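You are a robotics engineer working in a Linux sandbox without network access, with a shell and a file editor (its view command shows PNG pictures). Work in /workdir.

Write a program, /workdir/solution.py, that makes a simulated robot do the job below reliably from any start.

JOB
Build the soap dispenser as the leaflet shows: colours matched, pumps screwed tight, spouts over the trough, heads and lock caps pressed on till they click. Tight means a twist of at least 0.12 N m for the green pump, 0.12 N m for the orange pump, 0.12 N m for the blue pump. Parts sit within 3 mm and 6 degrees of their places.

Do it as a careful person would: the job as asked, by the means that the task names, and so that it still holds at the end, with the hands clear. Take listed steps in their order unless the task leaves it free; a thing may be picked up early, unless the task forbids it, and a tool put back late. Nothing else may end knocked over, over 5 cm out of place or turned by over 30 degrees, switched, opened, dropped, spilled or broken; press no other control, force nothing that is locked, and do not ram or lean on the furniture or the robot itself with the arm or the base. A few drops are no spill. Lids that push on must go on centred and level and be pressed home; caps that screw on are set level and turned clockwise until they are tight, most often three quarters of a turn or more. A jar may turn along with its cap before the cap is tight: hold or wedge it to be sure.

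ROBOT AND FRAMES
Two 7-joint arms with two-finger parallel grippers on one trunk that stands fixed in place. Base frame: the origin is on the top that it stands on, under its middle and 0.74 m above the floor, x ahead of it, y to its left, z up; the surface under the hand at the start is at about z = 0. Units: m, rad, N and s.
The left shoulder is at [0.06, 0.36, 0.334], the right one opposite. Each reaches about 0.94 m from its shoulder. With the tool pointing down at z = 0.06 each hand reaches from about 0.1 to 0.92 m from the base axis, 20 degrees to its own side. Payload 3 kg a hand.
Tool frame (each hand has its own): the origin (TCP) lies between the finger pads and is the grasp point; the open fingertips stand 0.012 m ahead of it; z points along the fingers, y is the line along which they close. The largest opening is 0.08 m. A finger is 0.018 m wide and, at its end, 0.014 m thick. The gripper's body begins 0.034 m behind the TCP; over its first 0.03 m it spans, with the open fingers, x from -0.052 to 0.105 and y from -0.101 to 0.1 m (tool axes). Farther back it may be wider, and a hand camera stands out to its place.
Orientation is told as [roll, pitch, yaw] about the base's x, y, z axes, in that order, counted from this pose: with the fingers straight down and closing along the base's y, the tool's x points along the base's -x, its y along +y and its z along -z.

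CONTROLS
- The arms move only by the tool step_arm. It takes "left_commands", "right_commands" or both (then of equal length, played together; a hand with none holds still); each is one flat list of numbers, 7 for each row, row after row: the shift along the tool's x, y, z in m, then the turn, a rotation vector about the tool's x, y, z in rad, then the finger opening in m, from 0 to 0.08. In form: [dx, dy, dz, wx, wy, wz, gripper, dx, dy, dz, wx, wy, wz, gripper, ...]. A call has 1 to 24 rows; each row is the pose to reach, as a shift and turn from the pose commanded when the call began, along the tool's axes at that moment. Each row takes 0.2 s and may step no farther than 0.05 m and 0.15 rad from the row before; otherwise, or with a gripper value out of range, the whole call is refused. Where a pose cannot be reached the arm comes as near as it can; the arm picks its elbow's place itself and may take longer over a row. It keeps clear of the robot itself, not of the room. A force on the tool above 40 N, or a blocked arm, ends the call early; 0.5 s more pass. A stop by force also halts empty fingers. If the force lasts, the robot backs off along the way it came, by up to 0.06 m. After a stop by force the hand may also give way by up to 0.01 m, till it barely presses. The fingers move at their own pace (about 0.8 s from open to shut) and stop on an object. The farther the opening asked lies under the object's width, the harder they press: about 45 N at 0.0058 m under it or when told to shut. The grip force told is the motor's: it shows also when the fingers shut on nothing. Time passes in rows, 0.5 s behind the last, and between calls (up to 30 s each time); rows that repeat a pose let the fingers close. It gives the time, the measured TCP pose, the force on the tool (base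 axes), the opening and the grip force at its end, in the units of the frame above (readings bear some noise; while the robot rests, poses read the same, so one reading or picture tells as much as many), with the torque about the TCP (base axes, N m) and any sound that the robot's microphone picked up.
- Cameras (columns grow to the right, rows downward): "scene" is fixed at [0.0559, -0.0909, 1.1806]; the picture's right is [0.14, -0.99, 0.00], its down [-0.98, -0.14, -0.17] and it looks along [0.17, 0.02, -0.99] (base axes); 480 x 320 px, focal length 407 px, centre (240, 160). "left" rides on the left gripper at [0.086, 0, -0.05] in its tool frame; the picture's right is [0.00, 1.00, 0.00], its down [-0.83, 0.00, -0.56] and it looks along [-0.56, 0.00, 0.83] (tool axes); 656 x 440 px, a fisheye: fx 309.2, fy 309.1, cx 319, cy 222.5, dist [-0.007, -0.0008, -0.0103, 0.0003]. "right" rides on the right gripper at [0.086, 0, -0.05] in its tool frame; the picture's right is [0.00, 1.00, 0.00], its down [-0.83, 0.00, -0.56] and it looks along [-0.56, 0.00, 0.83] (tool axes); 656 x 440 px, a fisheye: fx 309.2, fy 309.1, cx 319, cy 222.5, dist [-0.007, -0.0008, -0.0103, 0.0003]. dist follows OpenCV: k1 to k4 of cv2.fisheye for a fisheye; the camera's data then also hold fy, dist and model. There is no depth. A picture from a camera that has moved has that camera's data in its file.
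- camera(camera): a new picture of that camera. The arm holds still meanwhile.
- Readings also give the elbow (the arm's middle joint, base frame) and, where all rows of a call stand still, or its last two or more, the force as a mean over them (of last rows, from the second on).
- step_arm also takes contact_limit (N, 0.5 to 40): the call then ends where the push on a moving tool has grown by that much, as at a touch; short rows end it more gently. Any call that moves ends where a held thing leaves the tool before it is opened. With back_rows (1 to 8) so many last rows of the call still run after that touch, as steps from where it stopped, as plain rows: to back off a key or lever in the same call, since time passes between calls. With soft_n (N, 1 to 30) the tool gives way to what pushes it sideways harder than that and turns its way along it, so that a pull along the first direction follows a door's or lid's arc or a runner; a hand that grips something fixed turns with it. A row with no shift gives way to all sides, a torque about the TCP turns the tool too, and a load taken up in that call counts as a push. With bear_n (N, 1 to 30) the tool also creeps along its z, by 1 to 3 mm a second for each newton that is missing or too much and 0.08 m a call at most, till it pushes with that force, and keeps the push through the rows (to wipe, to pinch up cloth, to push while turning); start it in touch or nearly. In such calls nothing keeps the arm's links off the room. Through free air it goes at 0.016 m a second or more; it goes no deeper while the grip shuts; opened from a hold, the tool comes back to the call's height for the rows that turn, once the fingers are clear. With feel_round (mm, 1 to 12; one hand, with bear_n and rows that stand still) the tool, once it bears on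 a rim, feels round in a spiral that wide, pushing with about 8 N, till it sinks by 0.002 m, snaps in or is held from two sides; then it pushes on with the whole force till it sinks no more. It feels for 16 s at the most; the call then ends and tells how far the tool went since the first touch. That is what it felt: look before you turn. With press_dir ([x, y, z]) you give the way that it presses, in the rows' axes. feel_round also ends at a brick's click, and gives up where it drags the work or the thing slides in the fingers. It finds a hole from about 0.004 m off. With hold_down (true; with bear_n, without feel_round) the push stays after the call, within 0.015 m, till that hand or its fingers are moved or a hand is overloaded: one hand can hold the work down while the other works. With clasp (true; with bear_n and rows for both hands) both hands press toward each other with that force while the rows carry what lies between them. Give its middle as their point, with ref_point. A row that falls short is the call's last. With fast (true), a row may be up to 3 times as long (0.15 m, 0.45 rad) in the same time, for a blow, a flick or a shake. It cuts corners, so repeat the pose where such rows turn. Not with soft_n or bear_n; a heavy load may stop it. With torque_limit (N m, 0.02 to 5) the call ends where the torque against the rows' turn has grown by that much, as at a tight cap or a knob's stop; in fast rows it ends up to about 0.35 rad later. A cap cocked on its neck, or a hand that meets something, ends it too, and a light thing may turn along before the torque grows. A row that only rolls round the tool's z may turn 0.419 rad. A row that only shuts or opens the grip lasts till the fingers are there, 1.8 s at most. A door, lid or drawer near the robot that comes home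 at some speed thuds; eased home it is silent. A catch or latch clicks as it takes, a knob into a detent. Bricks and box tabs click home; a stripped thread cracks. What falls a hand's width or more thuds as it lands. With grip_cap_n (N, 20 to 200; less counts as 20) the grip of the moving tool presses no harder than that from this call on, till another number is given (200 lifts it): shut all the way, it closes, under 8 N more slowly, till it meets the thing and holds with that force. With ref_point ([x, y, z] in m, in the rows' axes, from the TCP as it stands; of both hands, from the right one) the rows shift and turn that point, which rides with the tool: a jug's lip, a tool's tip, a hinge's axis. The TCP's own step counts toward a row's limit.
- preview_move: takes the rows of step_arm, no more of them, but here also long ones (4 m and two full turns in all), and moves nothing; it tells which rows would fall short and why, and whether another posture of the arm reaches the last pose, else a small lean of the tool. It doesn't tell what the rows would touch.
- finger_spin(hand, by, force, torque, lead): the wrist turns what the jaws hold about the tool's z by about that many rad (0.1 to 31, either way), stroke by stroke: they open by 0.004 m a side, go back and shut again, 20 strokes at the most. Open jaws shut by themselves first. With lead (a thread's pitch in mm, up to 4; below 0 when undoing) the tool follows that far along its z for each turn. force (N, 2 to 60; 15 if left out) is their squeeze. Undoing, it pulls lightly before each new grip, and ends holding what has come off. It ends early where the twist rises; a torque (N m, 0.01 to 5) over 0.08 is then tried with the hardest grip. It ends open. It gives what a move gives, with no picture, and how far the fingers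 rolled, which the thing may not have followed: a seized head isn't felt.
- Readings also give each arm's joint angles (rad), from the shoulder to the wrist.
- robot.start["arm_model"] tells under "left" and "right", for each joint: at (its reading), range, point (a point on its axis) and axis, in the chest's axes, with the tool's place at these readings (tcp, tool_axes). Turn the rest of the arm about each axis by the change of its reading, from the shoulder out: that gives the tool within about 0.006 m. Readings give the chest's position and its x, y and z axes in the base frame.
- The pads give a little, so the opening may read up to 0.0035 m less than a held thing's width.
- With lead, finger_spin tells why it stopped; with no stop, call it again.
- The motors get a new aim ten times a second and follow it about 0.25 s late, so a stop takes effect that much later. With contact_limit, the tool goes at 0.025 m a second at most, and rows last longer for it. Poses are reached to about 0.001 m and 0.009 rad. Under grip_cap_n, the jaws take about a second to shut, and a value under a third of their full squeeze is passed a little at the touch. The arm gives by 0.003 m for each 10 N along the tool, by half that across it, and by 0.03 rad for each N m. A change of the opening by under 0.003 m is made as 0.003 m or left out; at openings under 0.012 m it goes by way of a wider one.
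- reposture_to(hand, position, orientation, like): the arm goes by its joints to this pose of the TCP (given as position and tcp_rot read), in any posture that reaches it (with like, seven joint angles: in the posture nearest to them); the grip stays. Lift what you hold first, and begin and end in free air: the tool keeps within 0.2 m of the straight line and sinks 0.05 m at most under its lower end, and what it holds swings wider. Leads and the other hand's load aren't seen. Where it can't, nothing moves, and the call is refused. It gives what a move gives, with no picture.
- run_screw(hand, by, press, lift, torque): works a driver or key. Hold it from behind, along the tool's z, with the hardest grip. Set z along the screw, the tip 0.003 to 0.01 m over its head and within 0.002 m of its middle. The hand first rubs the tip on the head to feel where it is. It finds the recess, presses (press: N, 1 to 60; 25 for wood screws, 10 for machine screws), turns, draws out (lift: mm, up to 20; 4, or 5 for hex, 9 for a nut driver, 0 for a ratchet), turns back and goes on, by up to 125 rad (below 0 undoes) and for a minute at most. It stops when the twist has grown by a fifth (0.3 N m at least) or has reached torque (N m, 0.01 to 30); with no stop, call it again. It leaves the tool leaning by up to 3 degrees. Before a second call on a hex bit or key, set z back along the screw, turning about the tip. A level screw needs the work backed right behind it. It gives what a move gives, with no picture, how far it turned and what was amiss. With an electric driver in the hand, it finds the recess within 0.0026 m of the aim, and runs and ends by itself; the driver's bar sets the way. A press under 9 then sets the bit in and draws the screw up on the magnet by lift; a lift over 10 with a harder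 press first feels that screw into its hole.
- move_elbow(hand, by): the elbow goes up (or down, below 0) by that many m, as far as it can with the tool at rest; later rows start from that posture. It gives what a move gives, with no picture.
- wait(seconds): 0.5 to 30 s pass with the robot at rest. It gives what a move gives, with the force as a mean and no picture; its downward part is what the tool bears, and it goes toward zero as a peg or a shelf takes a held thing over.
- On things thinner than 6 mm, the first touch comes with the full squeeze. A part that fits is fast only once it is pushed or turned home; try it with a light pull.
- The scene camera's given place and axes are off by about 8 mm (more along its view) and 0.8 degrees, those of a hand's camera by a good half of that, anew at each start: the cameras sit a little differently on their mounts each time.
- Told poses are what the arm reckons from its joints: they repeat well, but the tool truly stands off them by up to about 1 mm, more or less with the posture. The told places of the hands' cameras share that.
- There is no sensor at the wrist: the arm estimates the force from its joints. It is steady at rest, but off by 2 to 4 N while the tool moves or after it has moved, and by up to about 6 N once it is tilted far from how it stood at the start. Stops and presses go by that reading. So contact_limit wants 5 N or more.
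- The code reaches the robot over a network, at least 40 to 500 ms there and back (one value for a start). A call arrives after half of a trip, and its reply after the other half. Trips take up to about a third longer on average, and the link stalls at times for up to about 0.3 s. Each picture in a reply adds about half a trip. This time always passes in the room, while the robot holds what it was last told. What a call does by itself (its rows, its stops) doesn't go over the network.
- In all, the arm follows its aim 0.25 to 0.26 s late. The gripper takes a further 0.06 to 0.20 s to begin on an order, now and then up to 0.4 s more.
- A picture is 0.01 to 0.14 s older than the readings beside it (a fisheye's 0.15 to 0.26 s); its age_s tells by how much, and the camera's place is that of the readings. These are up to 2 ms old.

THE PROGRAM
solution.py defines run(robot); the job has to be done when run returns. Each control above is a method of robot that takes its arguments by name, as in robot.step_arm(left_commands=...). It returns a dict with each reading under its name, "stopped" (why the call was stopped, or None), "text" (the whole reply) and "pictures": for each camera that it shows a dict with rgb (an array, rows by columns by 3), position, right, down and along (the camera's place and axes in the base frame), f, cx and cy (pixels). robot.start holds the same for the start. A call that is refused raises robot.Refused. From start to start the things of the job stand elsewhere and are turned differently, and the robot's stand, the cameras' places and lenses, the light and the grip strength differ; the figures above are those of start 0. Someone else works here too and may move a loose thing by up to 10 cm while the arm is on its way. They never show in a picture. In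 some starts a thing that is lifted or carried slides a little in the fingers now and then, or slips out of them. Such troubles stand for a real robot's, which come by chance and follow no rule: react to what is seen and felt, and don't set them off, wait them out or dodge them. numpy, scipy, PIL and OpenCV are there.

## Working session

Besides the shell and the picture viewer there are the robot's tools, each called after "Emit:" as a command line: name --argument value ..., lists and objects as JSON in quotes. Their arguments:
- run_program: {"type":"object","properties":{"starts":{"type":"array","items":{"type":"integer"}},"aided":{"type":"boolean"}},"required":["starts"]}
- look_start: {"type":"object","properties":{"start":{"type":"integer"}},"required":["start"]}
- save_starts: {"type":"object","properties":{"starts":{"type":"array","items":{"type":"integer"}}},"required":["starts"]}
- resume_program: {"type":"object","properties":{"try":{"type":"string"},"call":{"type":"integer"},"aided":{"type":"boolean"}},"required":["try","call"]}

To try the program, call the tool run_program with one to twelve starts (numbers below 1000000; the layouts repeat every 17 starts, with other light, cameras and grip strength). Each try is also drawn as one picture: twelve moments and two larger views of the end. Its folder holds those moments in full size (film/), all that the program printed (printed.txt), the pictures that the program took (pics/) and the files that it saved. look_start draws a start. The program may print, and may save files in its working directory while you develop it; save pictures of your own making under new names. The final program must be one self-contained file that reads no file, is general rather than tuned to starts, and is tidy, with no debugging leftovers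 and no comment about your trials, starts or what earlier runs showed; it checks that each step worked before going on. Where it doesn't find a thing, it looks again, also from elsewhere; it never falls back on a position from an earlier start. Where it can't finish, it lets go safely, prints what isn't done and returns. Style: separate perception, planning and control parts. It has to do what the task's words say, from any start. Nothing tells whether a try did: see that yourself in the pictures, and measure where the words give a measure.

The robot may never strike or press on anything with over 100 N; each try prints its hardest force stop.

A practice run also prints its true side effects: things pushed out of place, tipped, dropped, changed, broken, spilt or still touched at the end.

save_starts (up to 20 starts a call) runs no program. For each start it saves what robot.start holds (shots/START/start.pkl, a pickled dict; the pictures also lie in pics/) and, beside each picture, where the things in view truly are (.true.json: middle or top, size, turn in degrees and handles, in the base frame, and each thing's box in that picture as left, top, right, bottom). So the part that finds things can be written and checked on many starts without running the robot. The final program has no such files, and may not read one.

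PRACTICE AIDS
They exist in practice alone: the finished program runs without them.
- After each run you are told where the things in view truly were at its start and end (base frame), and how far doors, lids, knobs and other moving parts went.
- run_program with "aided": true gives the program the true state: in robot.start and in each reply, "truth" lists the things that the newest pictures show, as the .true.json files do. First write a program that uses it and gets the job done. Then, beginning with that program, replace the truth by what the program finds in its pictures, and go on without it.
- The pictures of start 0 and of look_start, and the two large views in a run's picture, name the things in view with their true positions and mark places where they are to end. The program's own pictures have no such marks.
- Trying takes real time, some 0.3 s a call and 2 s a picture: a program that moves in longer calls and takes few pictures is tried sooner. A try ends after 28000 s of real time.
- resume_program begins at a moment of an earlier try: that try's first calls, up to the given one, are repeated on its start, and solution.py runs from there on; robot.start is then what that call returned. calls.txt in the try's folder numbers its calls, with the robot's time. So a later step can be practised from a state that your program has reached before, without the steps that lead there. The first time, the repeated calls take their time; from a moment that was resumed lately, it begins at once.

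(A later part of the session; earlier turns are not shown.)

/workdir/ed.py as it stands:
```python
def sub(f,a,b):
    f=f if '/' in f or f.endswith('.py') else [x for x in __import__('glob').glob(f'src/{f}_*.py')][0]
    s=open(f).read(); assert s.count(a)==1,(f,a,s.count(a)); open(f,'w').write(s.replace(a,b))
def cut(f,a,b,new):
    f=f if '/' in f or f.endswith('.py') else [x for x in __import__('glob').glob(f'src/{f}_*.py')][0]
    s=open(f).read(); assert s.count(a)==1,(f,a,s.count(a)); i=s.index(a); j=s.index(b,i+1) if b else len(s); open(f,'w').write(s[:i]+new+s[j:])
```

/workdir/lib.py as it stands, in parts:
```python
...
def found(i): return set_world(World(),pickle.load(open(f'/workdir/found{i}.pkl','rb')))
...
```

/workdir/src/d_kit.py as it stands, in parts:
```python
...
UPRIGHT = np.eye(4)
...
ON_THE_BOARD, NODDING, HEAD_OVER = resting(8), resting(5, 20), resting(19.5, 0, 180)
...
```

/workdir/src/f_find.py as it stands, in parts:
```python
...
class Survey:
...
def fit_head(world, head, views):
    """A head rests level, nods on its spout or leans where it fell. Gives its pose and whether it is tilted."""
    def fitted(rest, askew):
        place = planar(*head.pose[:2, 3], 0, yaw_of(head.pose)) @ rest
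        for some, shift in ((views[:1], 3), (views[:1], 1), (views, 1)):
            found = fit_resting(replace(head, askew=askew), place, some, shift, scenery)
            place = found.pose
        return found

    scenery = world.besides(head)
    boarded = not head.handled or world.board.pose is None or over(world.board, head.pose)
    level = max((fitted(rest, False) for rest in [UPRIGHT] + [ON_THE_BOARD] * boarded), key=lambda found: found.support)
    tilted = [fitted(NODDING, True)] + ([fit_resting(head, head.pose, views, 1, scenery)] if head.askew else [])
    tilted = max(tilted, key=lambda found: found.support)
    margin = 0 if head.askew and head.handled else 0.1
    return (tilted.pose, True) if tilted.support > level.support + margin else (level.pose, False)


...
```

```bash
cd /workdir && python - <<'EOF'
from ed import *
sub('f','''    level = max((fitted(rest, False) for rest in [UPRIGHT] + [ON_THE_BOARD] * boarded), key=lambda found: found.support)
''','''    rests = (UPRIGHT, ON_THE_BOARD) if boarded else (UPRIGHT,)
    level = max((fitted(rest, False) for rest in rests), key=lambda found: found.support)
''')
EOF
grep -n '\] \* ' src/*.py | cut -c1-170; cat src/g_plan.py | sed -n 205,650p
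```

```text
src/a_geom.py:79:    return math.acos(max(-1.0, min(1.0, (np.sum(a[:3, :3] * b[:3, :3]) - 1) / 2)))
src/b_shape.py:66:        middle, half = -start * pace, self.halves[:, :, None] * np.abs(pace)
src/b_shape.py:200:        plain = np.array([False] * len(self.spans) + self.plain)
src/c_arm.py:69:            forward = shoulder[:, 0] * np.cos(q6) - shoulder[:, 1] * np.sin(q6)
src/e_view.py:79:        return rays[..., :2] * (bent / radius)[..., None] * self.focal + self.centre
src/e_view.py:121:        shares["glare"] = shares["table"] * self.glare.values
src/e_view.py:125:        return (255 * self.clear.values[..., None] * shares / shares.sum(-1, keepdims=True)).astype(np.uint8)
src/e_view.py:162:        lines = rays[:, None] + pixel * steps[:, None] * across[:, None]
src/e_view.py:195:        return offset, np.minimum(b / 8, 1) * self.trust[each, 1 + best] * (merit[each, best] > 0)
src/e_view.py:301:        self.play = np.array([spread(6, 6, 0.5, 0.1, 0.1, 2)] * len(things)
src/e_view.py:302:                             + [spread(8, 0.003, 8, 0.7, 0.7, 0.7)] * len(self.cameras))
src/f_find.py:51:            erased = classes[mask] * np.isin(CLASSES, tints)
src/f_find.py:65:            self.erase(thing.hull, [thing.tint, "grey", "glare"] + ["wood"] * (thing.tint == "orange"))
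src/f_find.py:175:            turns = turns[parents] * Rotation.from_rotvec(steps[:, 3:] / levers(thing))
src/f_find.py:479:    move = pose(*np.split(np.r_[move[:3, 3], turn_of(move)] * (give > 0), 2))
src/g_plan.py:15:BALL_CENTRES = {"right": MM * BALLS[:, 1:4], "left": MM * BALLS[:, 1:4] * MIRROR}
src/g_plan.py:143:                      np.linalg.pinv(jacobians[:, :3] * (np.arange(7) < 4), 0.03)):
src/g_plan.py:461:        self.uprights = [UPRIGHT] * (part.kind is not PUMP)
src/h_control.py:5:SWING = np.array([0.9] * 6 + [2.0])     # longest move of each joint in one call
src/h_control.py:101:        self.play([self.aim] * 5, bear_n=force, press_dir=floats(-self.aim[2, :3]), **options)
src/h_control.py:121:            off = (inverse(self.pose) @ part.pose - meant)[:3, 3] * (1, 0, 1)
src/j_job.py:343:            hand.play([screwed(hand.aim, step)] * 2)


def hand_boxes(opening, part=None, held=None):
    """Boxes round the hand and round the part that it holds, in the tool's frame."""
    return Boxes.joined([PALM, fingers(opening)] + ([part.kind.shape.hull.at(held)] if part else []))


@dataclass
class Load:
    """A part in a hand."""
    part: Thing
    grip: Grip
    held: np.ndarray        # the part's pose in the tool's frame
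    origin: np.ndarray      # where it was taken from


@dataclass
class Visit:
    """How the hand comes to a part's place: the tool's poses from there outward, and the posture at the last."""
    place: np.ndarray
    tools: list
    posture: np.ndarray
    cost: float
    short: float = 0.0      # the part is let go that far over its place


@dataclass
class Transfer:
    """One carry of a part, to its seat or to a free spot of the table."""
    part: Thing
    hand: str
    grip: Grip
    take: Visit
    leave: Visit = None
    seats: bool = False

    @property
    def cost(self):
        return self.grip.cost + self.take.cost + (self.leave.cost if self.leave else 0)


def ways_out(tool, rise, boxes):
    """Ways from a working pose into free air, with their costs: straight up, on along the fingers, over the clutter."""
    clear = raised(tool, rise + 0.006)
    back = -tool[:3, 2]
    steps = ((0.04, 0), (0, 0.04), (0.07, 0), (0.1, 0), (0.14, 0), (0.02, 0))
    for index, (along, up) in enumerate(steps):
        bend = shifted(clear, along * back + (0, 0, up))
        lacking = max(0, CLUTTER + TRAVEL_GAP - boxes.at(bend).bounds()[0][:, 2].min())
        for rest in sorted({lacking, lacking + 0.04, lacking / 2, 0}):
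            yield 0.02 * index + 4 * abs(rest - lacking), [tool, clear, bend, raised(bend, rest)]


def visit(space, part, places, held, opening, rise):
    """The best visit to one of the places, for a part that lies at held in the tool's frame."""
    loaded = hand_boxes(opening, part, held)
    outer = Boxes.joined([loaded, fingers(WIDEST)])
    load = part.kind.shape.hull.at(held)
    working = np.array(places) @ inverse(held)
    palm_gaps, finger_gaps = space.gap(PALM, working, 0.015), space.gap(fingers(opening), working, 0.003)
    crowding = 25 * (0.015 - palm_gaps) + 100 * (0.003 - finger_gaps)
    fitting = np.flatnonzero((palm_gaps > PALM_GAP) & (finger_gaps > FINGER_GAP))
    reached = [(crowding[index] + course[0], index) for index in fitting
               for course in [space.course([working[index]], loaded)] if course]
    best = None
    for least, index in sorted(reached)[:6]:
        if best and least + 0.15 > best.cost:
            break
        costs, ways = zip(*ways_out(working[index], rise, outer))
        rooms = space.gap(outer, [way[-1] for way in ways])
        costs = costs + 40 * (TRAVEL_GAP - rooms) + crowding[index]
        for cost, room, tools in sorted(zip(costs, rooms, ways), key=lambda option: option[0]):
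            if best and cost > best.cost:
                break
            if room > 0.008 and space.lets_work(densely(tools, 0.01), opening):
                comes_free = space.gap(load, densely(tools[1:], 0.01)[1:], 0.003).min() > 0.001
                course = comes_free and space.course(tools, loaded)
                if course:
                    if not best or cost + course[0] < best.cost:
                        best = Visit(places[index], tools, course[1][-1], cost + course[0])
                    break
    return best


def spaces_among(world, things):
    return {hand: Space(world, hand, things) for hand in HANDS}


def taking(space, part, start, grip):
    """The best visit that takes the part at start with this grip, or None."""
    held = inverse(grip.tool)
    if (space.arm.hand, grip) in part.failed or PALM.gaps_to(part.kind.shape.hull.at(held), 0.01).min() < PALM_GAP:
        return None
    places = [place @ grip.landing @ held for place in alike(part, start)]
    return visit(space, part, places, held, grip.open, max(part.kind.lift, part.kind.entry * part.askew))


def takes(spaces, part, start, grips):
    """The ways to take the part at start, the plainest grips first."""
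    for grip, hand in itertools.product(sorted(grips, key=lambda grip: grip.cost), HANDS):
        take = taking(spaces[hand], part, start, grip)
        if take:
            yield Transfer(part, hand, grip, take)


def varied(grip, turn, rough):
    """A grip near the given one. A rough one may also be askew and off centre."""
    spare = min(abs(grip.drag) + 0.003, (WIDEST - grip.width - 0.008) / 2)
    rise, shift, tilt, slew, drag = RANDOM.uniform(-1, 1, 5) * (0.002, 0.004, 0.11, 0.13 * rough, 0.005 * rough)
    tool = turn @ raised(grip.tool, rise) @ pose((shift, 0, 0), (0, tilt, 0))
    return Grip(tool, grip.width, max(grip.cost, ROUGH * rough), np.clip(grip.drag + drag, -spare, spare), slew)


def room_for(space, tools, opening):
    """Room to spare round the hand at each of the tool's poses; that round the fingers counts more."""
    feet = arm_balls({hand: PARK for hand in HANDS})[np.tile(BALL_LINKS == 0, 2)]
    return np.minimum.reduce([(PALM.at(tools).gaps_to_points(feet[:, :3]).min(-1) - feet[:, 3]).min(-1) - SELF_GAP,
                              space.gap(PALM, tools) - PALM_GAP, 4 * (space.gap(fingers(opening), tools) - FINGER_GAP)])


def odd_grips(spaces, part, place, rough):
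    """For a cramped place: the roomiest of many grips that lie between the usual ones."""
    fitting, rated = [], []
    for usual in part.kind.grips if rough else part.kind.fine_grips:
        odd = [varied(usual, turn, rough) for turn in part.kind.symmetries * (240 // part.kind.turns)]
        tools = np.array([place @ grip.landing for grip in odd])
        rooms = room_for(spaces[HANDS[0]], tools, usual.open)
        fitting += [(rooms[index], odd[index], tools[index]) for index in np.flatnonzero(rooms > 0)[:40]]
    for index, space in itertools.product(RANDOM.permutation(len(fitting))[:400], spaces.values()):
        room, grip, tool = fitting[index]
        postures = space.arm.postures(tool, 40)
        postures = postures[space.arm.slack(postures) > JOINT_SLACK]
        if len(postures):
            rated.append((min(room, space.arm_gap(space.arm.frames(postures), PALM).max()), grip))
    return list(dict.fromkeys(grip for room, grip in sorted(rated, key=lambda option: -option[0]) if room > 0))[:30]


def free_grips(space, part, count=4000):
    """Grips from any side on two opposite faces that have room where the part lies. Central, deep ones cost less."""
    hull, middle, found = part.kind.shape.hull, part.kind.shape.outline.poses[0][:3, 3], []
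    for axis, width, low, high in part.kind.pinches:
        points, backs = MM * RANDOM.uniform(low, high, (count, 3)), RANDOM.uniform(0, FINGER_AHEAD - MM, count)
        across = pose(turn=((0, 0, math.pi / 2), (0, 0, 0), (math.pi / 2, 0, 0))[axis])
        flips, angles = math.pi * (np.arange(count) % 2), RANDOM.uniform(0, 2 * math.pi, count)
        tools = np.array([pose(point) @ across @ planar(yaw=flip) @ pose(turn=(0, angle, 0)) @ planar(z=-back)
                          for point, flip, angle, back in zip(points, flips, angles, backs)])
        turned = np.array(part.kind.symmetries)[RANDOM.integers(part.kind.turns, size=count)] @ tools
        grip = Grip(None, width * MM, ROUGH)
        rooms = np.minimum(room_for(space, part.pose @ turned, grip.open),
                           hand_boxes(grip.width + 2 * MM).at(tools).gaps_to(hull, 0.01).min(-1) * 20)
        costs = ROUGH + 20 * np.linalg.norm(points - middle, axis=1) + 100 * backs + 150 * np.maximum(0.008 - rooms, 0)
        found += [replace(grip, tool=tools[index], cost=costs[index]) for index in np.flatnonzero(rooms > 0)[:150]]
    return found


def leaving(space, part, place, grip, held, rise):
    """The best visit that leaves the part at the place, or a little over it where the fingers need the room."""
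    for short in sorted({0, part.kind.fall}):
        leave = visit(space, part, alike(part, raised(place, short)), held, grip.open, max(rise - short, 0.004))
        if leave:
            return replace(leave, place=raised(leave.place, -short), short=short)
    return None


class Seating:
    """The ways to carry a part to its seat in one grip, among the given things."""

    def __init__(self, world, part, things):
        self.part, self.goal, self.spaces = part, world.goal(part), spaces_among(world, things)
        self.leave = functools.cache(self._leave)

    def _leave(self, hand, grip):
        return leaving(self.spaces[hand], self.part, self.goal, grip, inverse(grip.tool), self.part.kind.entry)

    def _reached_with(self, grips):
        return any((hand, grip) not in self.part.failed and self.leave(hand, grip) for grip in grips for hand in HANDS)

    def grips(self):
        """The usual grips, or odd ones where those do not reach the seat; none if it is shut off."""
        grips = self.part.kind.fine_grips
        if not self._reached_with(grips):
            grips = odd_grips(self.spaces, self.part, raised(self.goal, self.part.kind.fall), False)
        return sorted(grips, key=lambda grip: grip.cost) if self._reached_with(grips) else []

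    def cheapest(self, start):
        """The cheapest way from start, or None."""
        best = None
        for grip, hand in itertools.product(self.grips, HANDS):
            if best and grip.cost + 0.2 > best.cost:
                break
            take = self.leave(hand, grip) and taking(self.spaces[hand], self.part, start, grip)
            way = take and Transfer(self.part, hand, grip, take, self.leave(hand, grip), True)
            if way and (not best or way.cost < best.cost):
                best = way
        return best


def easiest_takes(world, part, things, count, grips=None):
    ways = itertools.islice(takes(spaces_among(world, things), part, part.pose, grips or part.kind.grips), count)
    return sorted(ways, key=lambda way: way.cost)


def ease(world, part, things):
    return min([way.cost for way in easiest_takes(world, part, things, 2)], default=np.inf)


def at_its_turn(world, part):
    """The other things as they will stand once all parts before this one are seated."""
    earlier = world.parts[:world.parts.index(part)]
    return [replace(other, pose=world.goal(other)) for other in earlier] + world.besides(part, *earlier)


def can_rest(part, grip, rest):
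    """Whether the hand keeps clear of the table when it holds the part in this rest."""
    tools = np.array(alike(part, raised(rest, part.kind.fall))) @ grip.tool
    palm, tips = (boxes.at(tools).bounds()[0][..., 2].min(1) for boxes in (PALM, fingers(grip.open)))
    return np.any((palm > PALM_GAP) & (tips > FINGER_GAP))


def free_spots(world, part, hand, rest):
    """Places on the table for the part to rest so, far from everything else and handy for the hand; the best first.

    Chance decides between spots that are about as good, so that a second attempt differs from the first.
    """
    low, high = np.maximum(world.table[0] + 0.15, (0.14, -0.75)), np.minimum(world.table[1] - 0.15, (0.62, 0.75))
    yaws = np.arange(0, 2 * math.pi / (1 if tilt_of(rest) else part.kind.turns), math.pi / 4)
    spots = np.array([planar(x, y, 0, yaw) for x in np.arange(low[0], high[0], 0.04)
                      for y in np.arange(low[1], high[1], 0.04) for yaw in yaws])
    low, high = part.kind.shape.outline.at(rest).bounds()
    column = Boxes.spanning(np.c_[low[0], high[0] + (0, 0, 0.1)])
    others = Boxes.joined([ROBOT_FEET] + [thing.hull for thing in world.besides(part)])
    room = column.at(spots).gaps_to(others, 0.12)[:, 0]
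    reach = np.linalg.norm(spots[:, :2, 3] - ARMS[hand].base[:2, 3], axis=1)
    onward = np.linalg.norm(spots[:, :2, 3] - world.stand.pose[:2, 3], axis=1)
    costs = 4 * np.maximum(np.abs(reach - 0.45) - 0.12, 0) + onward - 12 * room + RANDOM.uniform(0, 0.15, len(spots))
    chosen = []
    for index in np.argsort(costs):
        spot = spots[index]
        if room[index] > 0.03 and all(distance(spot, old) + 0.1 * angle_between(spot, old) > 0.07 for old in chosen):
            chosen.append(spot)
            yield spot @ rest
            if len(chosen) == max(20, 5 * len(yaws)):
                return


class Relaying:
    """The ways to set a part down on a free spot, from which it can go on to its seat.

    It is stood upright if that can be done. A plate, or a part that was found toppled, may be laid down instead.
    """

    def __init__(self, world, part, origin):
        self.world, self.part = world, part
        self.spaces = spaces_among(world, world.besides(part))
        self.seating = Seating(world, part, at_its_turn(world, part))
        self.uprights = [UPRIGHT] * (part.kind is not PUMP)
        self.lays = part.kind.lays * (part.kind is PLATE or tilt_of(origin) > 0.6)
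        self.any_rests = (*self.uprights, *part.kind.lays, *part.kind.falls)
        self.stands_up = functools.cache(lambda hand, grip: self.upright(hand, grip, inverse(grip.tool)))

    def usable(self, grips, rests):
        return [grip for grip in grips if any(can_rest(self.part, grip, rest) for rest in rests)]

    def _visits(self, hand, grip, held, rests):
        """Visits to the free spots: the easy ones as they come, then the others."""
        hard = []
        for rest in rests:
            for place in free_spots(self.world, self.part, hand, rest) if can_rest(self.part, grip, rest) else ():
                leave = leaving(self.spaces[hand], self.part, place, grip, held, 0)
                if leave and leave.cost < 2.5:
                    yield leave
                elif leave:
                    hard.append(leave)
        yield from sorted(hard, key=lambda leave: leave.cost)[:4]

    def upright(self, hand, grip, held, limit=np.inf):
        """A visit that leaves the part upright where it can be seated for less than the limit, or None."""
        for leave in self._visits(hand, grip, held, self.uprights):
            onward = self.seating.cheapest(leave.place)
            if onward and onward.cost < limit:
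                return leave
        return None

    def lying(self, hand, grip, held):
        """A visit that lays the part down where another grip can stand it up or seat it, or None."""
        righting = self.usable(self.part.kind.grips, self.uprights)
        for leave in self._visits(hand, grip, held, self.lays):
            place = settled(self.part, leave.place, ROLL)
            ways = (way for way in takes(self.spaces, self.part, place, righting) if way.take.cost < 2)
            if any(self.stands_up(way.hand, way.grip) for way in ways) or self.seating.cheapest(place):
                return leave
        return None

    def anyhow(self, hand, grip, held):
        """A visit that leaves the part in the open in any way, a different one each time; or None."""
        leaves = list(itertools.islice(self._visits(hand, grip, held, self.any_rests), 6))
        return leaves[RANDOM.integers(len(leaves))] if leaves else None


def relay(world, part, limit=np.inf, grips=None, anyhow=False):
    """A way to bring the part out into the open, or None."""
    relaying = Relaying(world, part, part.pose)
    stages = [(relaying.uprights, functools.partial(relaying.upright, limit=limit)),
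              (relaying.lays * math.isinf(limit), relaying.lying), (relaying.any_rests * anyhow, relaying.anyhow)]
    for rests, leave in stages:
        usable = relaying.usable(grips or part.kind.grips, rests)
        if not usable or not relaying.seating.grips:
            continue
        for way in easiest_takes(world, part, world.besides(part), 12, usable)[:5]:
            way.leave = leave(way.hand, way.grip, inverse(way.grip.tool))
            if way.leave:
                return way
    return None


def hemmed_in(world, part):
    """A way to bring a part out into the open that none of the usual grips can take, or None."""
    spaces = spaces_among(world, world.besides(part))
    grips = odd_grips(spaces, part, part.pose, True) + (free_grips(spaces[HANDS[0]], part) if part.handled else [])
    return relay(world, part, grips=grips, anyhow=part.handled) if grips else None


def near(thing, other, reach):
    return thing.kind.shape.outline.at(thing.pose).gaps_to(other.kind.shape.outline.at(other.pose), reach)[0] < reach


def sits_crooked(part, origin):
    """A head that is taken from a tilted rest may sit crooked in the fingers. It is better stood upright first."""
    return part.kind is HEAD and tilt_of(origin) > 0.15 and part.relays < 4


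def next_transfer(world, part):
    """The next carry on the way to seating the part, or None.

    A later part that the growing dispenser would shut in is fetched out first. A part that cannot go to its seat
    in one grip is set down in the open. If no hand can get at it or at its seat, a neighbour is.
    """
    loose = [other for other in world.parts if other is not part and other.loose]
    for other in loose:
        if near(other, world.stand, 0.12):
            later = ease(world, other, at_its_turn(world, other))
            now = ease(world, other, world.besides(other)) if later > 2 else later
            way = hemmed_in(world, other) if np.isinf(now) else later > now + 1.5 and relay(world, other)
            if way:
                return way
    seating = Seating(world, part, world.besides(part))
    way, crooked = seating.cheapest(part.pose), sits_crooked(part, part.pose)
    if way and way.cost < way.take.cost + ROUGH and not crooked:
        return way
    way = relay(world, part, way.cost - way.take.cost - 1 if way and not crooked else np.inf) or way
    cramped = part if seating.grips else replace(part, pose=seating.goal)
    neighbours = sorted((other for other in loose if near(other, cramped, 0.1)),
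                        key=lambda other: distance(other.pose, cramped.pose))
    return way or next(filter(None, (relay(world, other) for other in neighbours)), None) or hemmed_in(world, part)


def placing(world, hand, load, seats):
    """Where a load goes: to its seat if that is wanted and can be done, or else to a free spot, or back."""
    part, grip, held, relaying = load.part, load.grip, load.held, Relaying(world, load.part, load.origin)
    space = relaying.spaces[hand]
    seats = seats and not grip.rough and not sits_crooked(part, load.origin)
    seat = seats and leaving(space, part, world.goal(part), grip, held, part.kind.entry)
    leave = (seat or relaying.upright(hand, grip, held) or relaying.lying(hand, grip, held)
             or leaving(space, part, load.origin, grip, held, part.kind.lift) or relaying.anyhow(hand, grip, held))
    return Transfer(part, hand, grip, None, leave, bool(seat))


def turning_back(world, part):
    """The easiest way to take hold of a part that is awry in its seat, with room to turn it into line; or None."""
    spaces, turn = spaces_among(world, world.besides(part)), world.goal(part, part.pose) @ inverse(part.pose)

    def easiest(grips):
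        ways = (way for way in takes(spaces, part, part.pose, grips)
                if spaces[way.hand].lets_work([turn @ way.take.tools[0]], way.grip.open))
        return min(itertools.islice(ways, 4), key=lambda way: way.cost, default=None)

    return (easiest(part.kind.fine_grips + LOW_EDGE_GRIPS * (part.kind is PLATE))
            or easiest(odd_grips(spaces, part, part.pose, False)))


@dataclass
class Stance:
    """How a hand works straight down on a seated part: the tool's poses from there upward, and its sweep each way."""
    hand: str
    tools: list
    posture: np.ndarray
    sweep: float


def stance(world, part, height, opening, sweeps):
    """The easiest stance with the tool that high over the part's seat, or None."""
    best, boxes = (np.inf, None), hand_boxes(opening)
    for hand, space in spaces_among(world, world.besides(part)).items():
        for sweep, yaw in itertools.product(sweeps, np.radians(np.arange(0, 360, 30))):
            tool = world.goal(part) @ planar(z=height, yaw=yaw) @ TOOL_DOWN
            tools = [tool @ planar(yaw=sweep), tool @ planar(yaw=-sweep), tool @ planar(z=-0.06)]
            course = space.lets_work(densely(tools), opening) and space.course(tools, boxes)
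            if course:
                room = space.gap(fingers(opening), densely(tools), 0.008).min()
                cost = course[0] + 2 * (sweeps[0] - sweep) - 100 * room
                if cost < best[0]:
                    best = cost, Stance(hand, [tool, tools[-1]], course[1][-1], sweep)
    return best[1]


def sight(point, ray, yaw, pitch, mount):
    """The tool's pose at which the point lies at the end of the ray, which is told in the camera's frame."""
    tool = planar(yaw=yaw) @ pose(turn=(0, pitch, 0)) @ TOOL_DOWN
    return shifted(tool, point - apply(tool @ mount, ray))


def screened(point, eye, things):
    """Whether one of the things stands between the eye and the point."""
    ray, depth = unit(point - eye)[None], np.linalg.norm(point - eye)
    return any(thing.kind.shape.cast(apply(inverse(thing.pose), eye), ray @ thing.pose[:3, :3])[0][0] < depth
               for thing in things)


def vantages(world, hands, point, distances, count, taken=(), past=()):
    """Hands and postures that show the point past the given things, from as many sides as possible, in a handy order.

    A hand with a load looks past that too.
    """
    options = []
    for hand in hands:
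        space, boxes, mount = Space(world, hand.name, world.things, CLUTTER + 0.015), hand.boxes, hand.camera.mount
        ray = unit(np.array([0.7 if hand.load else 0, 0, 1]))
        yaws = np.radians(np.arange(-135, 181, 45) + RANDOM.uniform(-15, 15))
        for yaw, pitch in itertools.product(yaws, (0, DOWNWARD)):
            for away in distances:
                tool = sight(point, away * ray, yaw, pitch, mount)
                course = space.gap(boxes, [tool])[0] >= TRAVEL_GAP and space.course([tool], boxes)
                if course:
                    cost = course[0] + 3 * away + 5 * screened(point, (tool @ mount)[:3, 3], past)
                    options.append((cost, hand.name, course[1][-1], tool @ mount))
                    break
    chosen = []
    while options and len(chosen) < count:
        eyes = [*taken, *(option[3] for option in chosen)]
        novelty = [min([angle_between(eye, other) + 4 * distance(eye, other) for other in eyes], default=0) - cost
                   for cost, _, _, eye in options]
        chosen.append(options.pop(np.argmax(novelty)))
    return [(hand, posture) for _, hand, posture, _ in sorted(chosen, key=lambda option: (option[1], option[2][6]))]
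```

View /workdir/runs/050_start128/film.png

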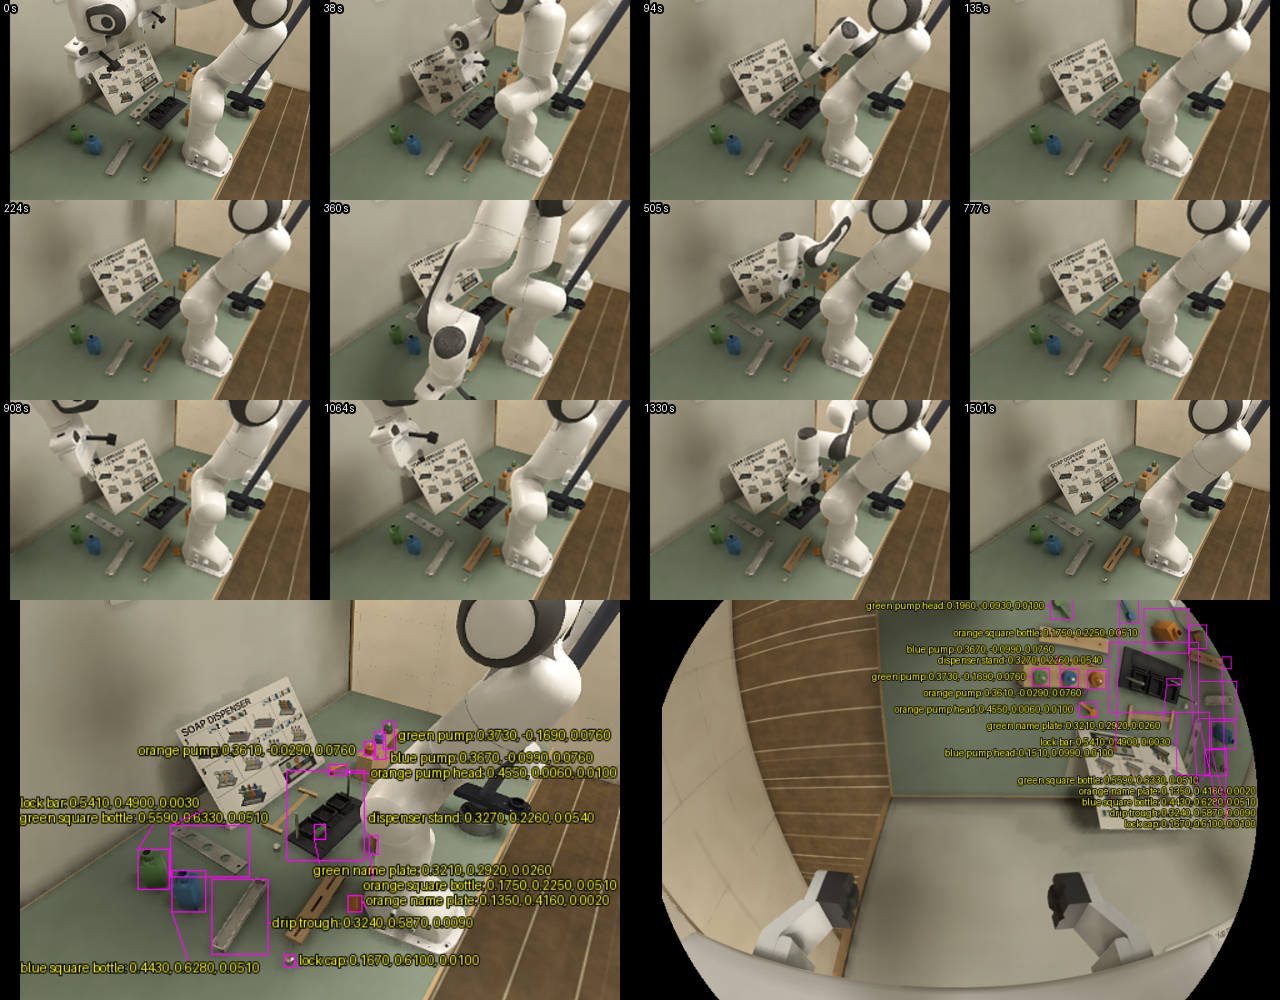

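View /workdir/runs/050_start137/film.png

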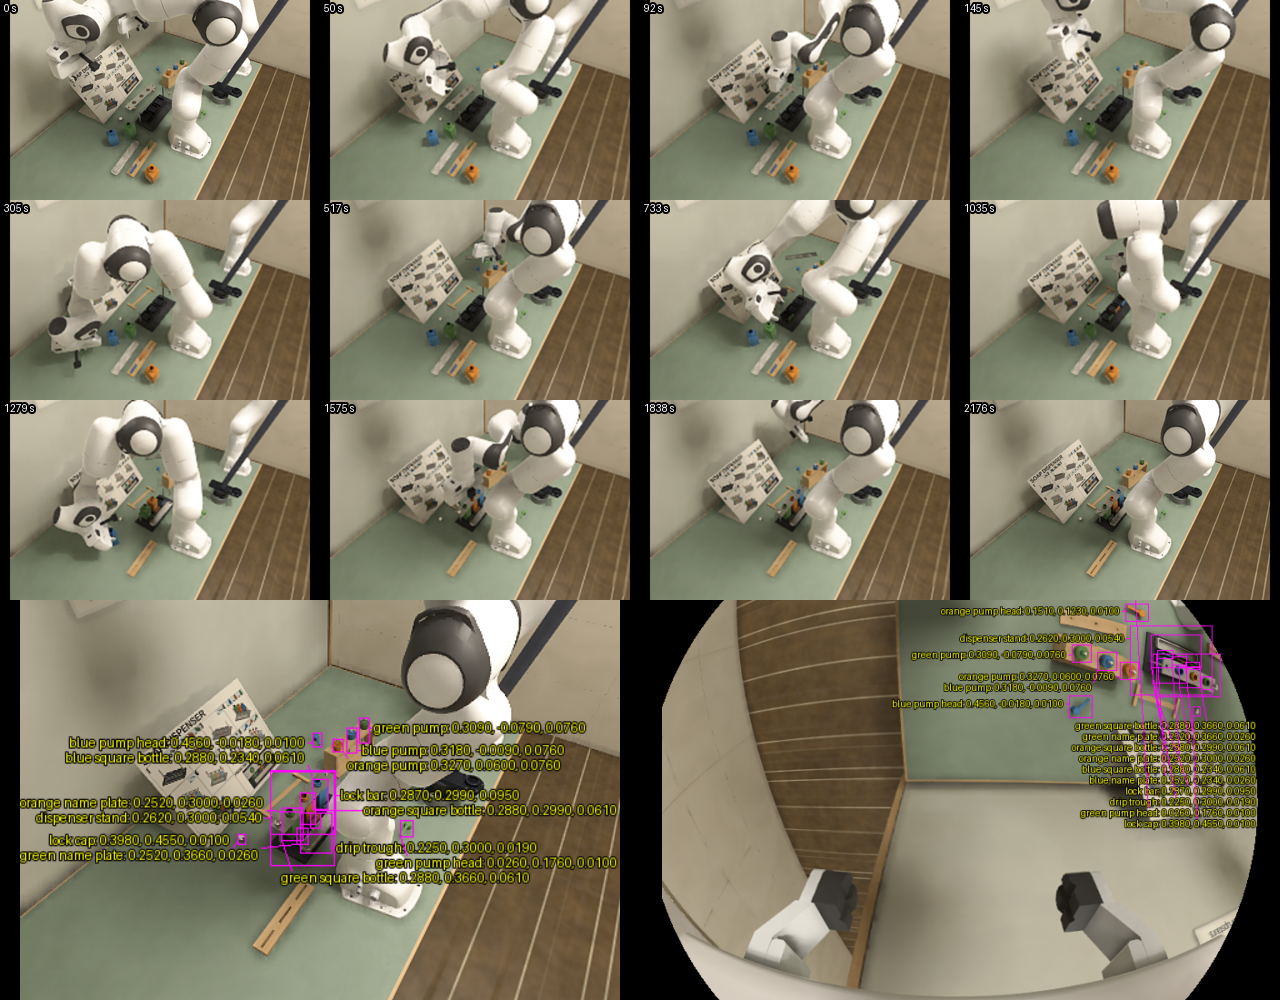

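```bash
cd /workdir && cat src/j_job.py | sed -n 1,300p
```

```text
# ======================================================================================
# The job: building the dispenser
# ======================================================================================

ATTEMPTS = 12
GOES_ON = {PUMP: BOTTLE, HEAD: PUMP}
LEAD = 0.0032 / (2 * math.pi)       # of a pump's thread, for each radian
THREAD = 11.0                       # a pump is not expected to be tight before it has turned that far
LEAN = math.radians(2.2)            # a plate that seems to lean more may sink against the side of its slot
SNAG = 0.012                        # a part that goes deep into its seat can snag no lower than that
AWRY = math.radians(3)              # a seated part that leans or is swivelled more is turned back
CLOSE = (0.2, 0.26, 0.33)           # distances for a close look
TIGHT = 0.4                         # well over the twist that is asked, since its reading is coarse


def corrected(tools, first):
    """The poses, moved together so that they begin at first."""
    return [first @ inverse(tools[0]) @ tool for tool in tools]


def screwed(tool, turn):
    return tool @ planar(z=LEAD * turn, yaw=turn)


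def lost(thing):
    """The trouble that a thing is not seen where it should be. One that has been handled may have toppled."""
    thing.misses += 1
    if thing.handled:
        thing.on, thing.askew, thing.fast = None, True, False
    return Trouble(f"the {thing} is not seen where it should be")


class Builder:
    """Carries out the steps of the leaflet and checks each of them."""

    def __init__(self, robot):
        self.robot, self.world = robot, World()
        self.crew = Crew(robot, self.world)
        self.scout = Scout(self.world, self.crew)

    def build(self):
        self.scout.calibrate(self.scout.learn_room())
        self.scout.survey(recalibrate=True)
        if all(self.persist(self.install, part) for part in self.world.parts):
            self.review()
            for head in self.world.of_kind(HEAD):
                self.persist(self.true_up, head)

    def persist(self, step, part):
        """Does a step with a part, and after a trouble again. Tells whether it got done."""
        for attempt in range(ATTEMPTS):
            try:
                if attempt:
                    self.recover(afresh=attempt % 2 == 0)
                step(part)
                return True
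            except Trouble as trouble:
                print(f"{part}: {trouble}")
        return False

    def install(self, part):
        for _ in range(10):
            if not part.seated:
                self.carry(part)
            elif not part.fast:
                (self.screw if part.kind is PUMP else self.tap_home if part.kind.proud else self.inspect)(part)
            if part.done:
                return
        raise Trouble("it does not get to its seat")

    def recover(self, afresh):
        """Gets the hands clear and finds out what has changed. To begin afresh, a load is set down first."""
        for hand in self.crew:
            hand.retreat()
        hand = self.crew.loaded
        if hand:
            part, grip = hand.load.part, hand.load.grip
            if self.scout.seek_stand(hand) and not afresh:
                return
            self.set_down()
            part.failed.add((hand.name, grip))
        self.scout.survey()

    def set_down(self):
        for _ in range(3):
            hand = self.crew.loaded
            if hand:
                self.put(placing(self.world, hand.name, hand.load, False))

    def carry(self, part):
        """One carry that brings the part nearer to its seat."""
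        world, hand = self.world, self.crew.loaded
        if world.stand.pose is None or part.pose is None:
            raise Trouble("it is nowhere to be seen")
        if hand:
            self.put(placing(world, hand.name, hand.load, hand.load.part is part))
            return
        way = next_transfer(world, part)
        if not way:
            part.failed.clear()
            raise Trouble("no hand can get at it")
        if way.seats and world.shaken:
            self.review()
            return
        try:
            if not self.take(way):
                return
        except Blocked:
            way.part.failed.add((way.hand, way.grip))
            if self.crew.hands[way.hand].stopped != OUT_OF_REACH:
                raise
        else:
            self.put(way)

    def take(self, way):
        """Picks the part up and tells whether it did. One that is not where it was thought to be needs a new plan."""
        world, part, believed = self.world, way.part, way.part.pose
        hand = self.crew.hands[way.hand]
        views = self.scout.views_of(part.pose[:3, 3], CLOSE, 2, [hand]) if part.askew and part.handled else []
        views.append(self.crew.bring(way.hand, way.take.posture).look())
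        if part.on:
            sighted(world, part.on, views)
        if not sighted(world, part, views):
            raise lost(part)
        if far_apart(part.pose, believed):
            return False
        hand.open_to(way.grip.open)
        hand.way_out = [part.pose @ inverse(believed) @ tool for tool in way.take.tools]
        if not hand.creep(*hand.way_out[-1:1:-1]):
            raise Blocked("something is in the way")
        if not examine(world, part, views + [hand.look()]):
            raise lost(part)
        if far_apart(part.pose, believed):
            return False
        tools = hand.way_out = [part.pose @ inverse(believed) @ tool for tool in way.take.tools]
        to_table = fingers(way.grip.open).at(tools[0]).bounds()[0][:, 2].min() < 1.5 * MM
        free = hand.creep(tools[1]) and hand.creep(raised(tools[0], -2 * MM * to_table), gently=to_table)
        if not free and distance(hand.pose, tools[0]) > 2.5 * MM:
            raise Blocked("something is in the way")
        if not hand.close_on(part, way.grip):
            hand.open_to(way.grip.open)
            raise Blocked("the fingers missed it")
        if not hand.retreat():
            hand.let_go()
            hand.way_out, part.askew = tools, True
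            raise Blocked(f"the {part} does not come free")
        return True

    def aim(self, hand, way, closely):
        """Looks at the part in the fingers and at its seat. Gives the part's place and the tool's pose for it."""
        world, part, place, view = self.world, way.part, way.leave.place, hand.look()
        hand.load.held = fit_in_hand(world, part, hand.load.held, view).pose
        if way.seats:
            if not (confirm(world, world.stand, [view], 1, just_seen=True) if closely else
                    sighted(world, world.stand, [self.look_past_load(hand) if part.kind in (TROUGH, BAR) else view])):
                raise lost(world.stand)
            place = world.goal(part, place)
            if closely and part.kind in GOES_ON:
                below = world.part(GOES_ON[part.kind], part.colour)
                confirm(world, below, [view], 0.7)
                place[:2, 3] = below.pose[:2, 3]
        return place, place @ inverse(hand.load.held)

    def look_past_load(self, hand):
        """A long part in the hand hides the stand, unless the hand steps aside."""
        space, here = Space(self.world, hand.name, self.world.things), hand.aim
        for side in (0.06, -0.06, 0):
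            aside = shifted(here, side * self.world.stand.pose[:3, 1])
            if space.gap(hand.boxes, [aside])[0] > 0.01 and space.course([here, aside], hand.boxes, hand.posture[None]):
                break
        hand.move(aside)
        return hand.look()

    def put(self, way):
        """Brings the part in the hand to its place and lets go of it, unless that needs a new plan."""
        world, part, kind, leave = self.world, way.part, way.part.kind, way.leave
        if not leave:
            raise Trouble(f"there is no room to set the {part} down")
        hand = self.crew.bring(way.hand, leave.posture)
        place, tool = self.aim(hand, way, closely=False)
        if far_apart(raised(tool, leave.short), leave.tools[0]):
            return
        hand.way_out = corrected(leave.tools, raised(tool, leave.short))
        above = min(kind.entry, 0.021) + 0.004 if way.seats else leave.short + 0.008
        if not hand.creep(*hand.way_out[-1:0:-1], raised(tool, above)):
            above = hand.pose[2, 3] - tool[2, 3] + 0.004
            if above > kind.entry + 0.016 or not hand.move(raised(tool, above)):
                raise Trouble("something is in the way")
        place, tool = self.aim(hand, way, closely=True)
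        low, high = kind.shape.outline.bounds()
        hand.steer(raised(tool, above), apply(hand.load.held, [(low[0, 0], 0, 0), (high[0, 0], 0, 0)]))
        bottom = raised(hand.aim, (leave.short or -0.005) - above)
        hand.creep(bottom, gently=True)
        if way.seats and kind is BAR:
            self.pass_necks(hand, bottom)
        if way.seats:
            self.seat(hand, leave.short)
        hand.way_out = corrected(leave.tools, hand.aim)
        hand.let_go()
        part.pose, part.on = (place, world.stand) if way.seats else (settled(part, place, ROLL), None)
        part.failed.clear()
        part.relays += not way.seats
        part.misses = world.stand.misses = 0
        self.check(hand, part)

    @staticmethod
    def pass_necks(hand, bottom):
        """A bar that slides on a bottle's neck rocks the bottle. So it is lifted, and lowered anew a little aside."""
        bar = hand.load.part
        for radius, angle in itertools.product((1.5 * MM, 2.7 * MM), np.radians([0, 180, 60, 240, 120, 300])):
            if bar.pose[2, 3] < bar.seat[2, 3] + BAR.entry - 3.5 * MM:
                break
            aside = shifted(bottom, (radius * math.cos(angle), radius * math.sin(angle), 0))
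            lifted = raised(hand.aim, 0.004)
            hand.move(lifted, raised(aside, lifted[2, 3] - aside[2, 3]))
            hand.creep(aside, gently=True)

    def seat(self, hand, short):
        """Feels the part into its seat if it has touched down on a rim, and presses it home if it clicks in."""
        part = hand.load.part

        def height():
            return part.pose[2, 3] - part.seat[2, 3] - part.kind.proud - short

        rim = min(part.kind.entry - part.kind.proud - short, SNAG)
        for _ in range(3):
            before = height()
            if before < min(0.003, rim / 3) or hand.clicked:
                break
            hand.bear(10, feel_round=4)
            if height() > before - 1.5 * MM:
                break
        if part.kind in (CAP, HEAD):
            for force in (15, 22, 30, 30):
                if not hand.clicked and height() < rim + 4 * MM:
                    hand.bear(force)
            part.fast = hand.clicked
        if not part.fast and height() > 0.6 * rim:
            raise Trouble("it does not go into its seat")
        if short and height() < -MM:
            hand.move(raised(hand.aim, -height()))

    def check(self, hand, part):
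        """Leaves a part that was just let go, and makes sure that it has stayed where it was put."""
        hand.move(*hand.way_out[1:3])
        views = [hand.look()]
        hand.retreat()
        if not part.seated:
            if not sighted(self.world, part, views):
                raise lost(part)
        elif not part.kind.proud:
            self.inspect(part, views, [hand])
        elif not part.fast:
            self.find_seated(part, views)

    def inspect(self, part, views=(), hands=None):
        """Looks from several sides whether a part sits well. One that is caught on a rim or leans is to be set anew."""
        world = self.world
        views = [*views, *self.scout.views_of(part.pose[:3, 3], CLOSE, 3 - len(views), hands, unlike=views)]
        if not views or not sighted(world, world.stand, views):
            raise lost(world.stand)
        place = fit_in_seat(world, part, views)
        if place is None:
            raise lost(part)
        part.fast = sits(world, part, place) and (part.kind is not PLATE or tilt_of(place) < LEAN)
        if not part.fast:
            print(f"{part}: it does not sit well")
            part.pose, part.on, part.askew = place, None, True

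    def find_seated(self, part, views):
        """The pose of a part that is on its seat and is yet to be pressed or screwed home."""
        place = fit_in_seat(self.world, part, views)
        if place is None or not sits(self.world, part, place):
            raise lost(part)
        return place

    def work_on(self, part, height, opening, sweeps):
        """Brings a hand over a seated part. Gives the hand, the tool's pose for its work, and its sweep."""
        world, believed = self.world, self.world.stand.pose
        plan = stance(world, part, height, opening, sweeps)
        if not plan:
            raise Trouble("no hand can get at it")
        hand = self.crew.bring(plan.hand, plan.posture)
        views = [hand.look()]
        if not sighted(world, world.stand, views) or far_apart(world.stand.pose, believed):
            raise lost(world.stand)
        tool = world.stand.pose @ inverse(believed) @ plan.tools[0]
        tool[:2, 3] = self.find_seated(part, views)[:2, 3]
        hand.open_to(opening)
        hand.way_out = corrected(plan.tools, tool)
        return hand, tool, plan.sweep

    def tap_home(self, part):
        """Presses a cap or a head home with the shut fingertips, harder than a push with a set force can."""
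        top = part.kind.shape.outline.bounds()[1][0, 2]
        hand, tool, _ = self.work_on(part, top + FINGER_AHEAD, 0, [0])
        hand.clicked = False
        hand.creep(raised(tool, -0.003))
        for depth in (0.007, 0.01, 0.013):
            if not hand.clicked:
```

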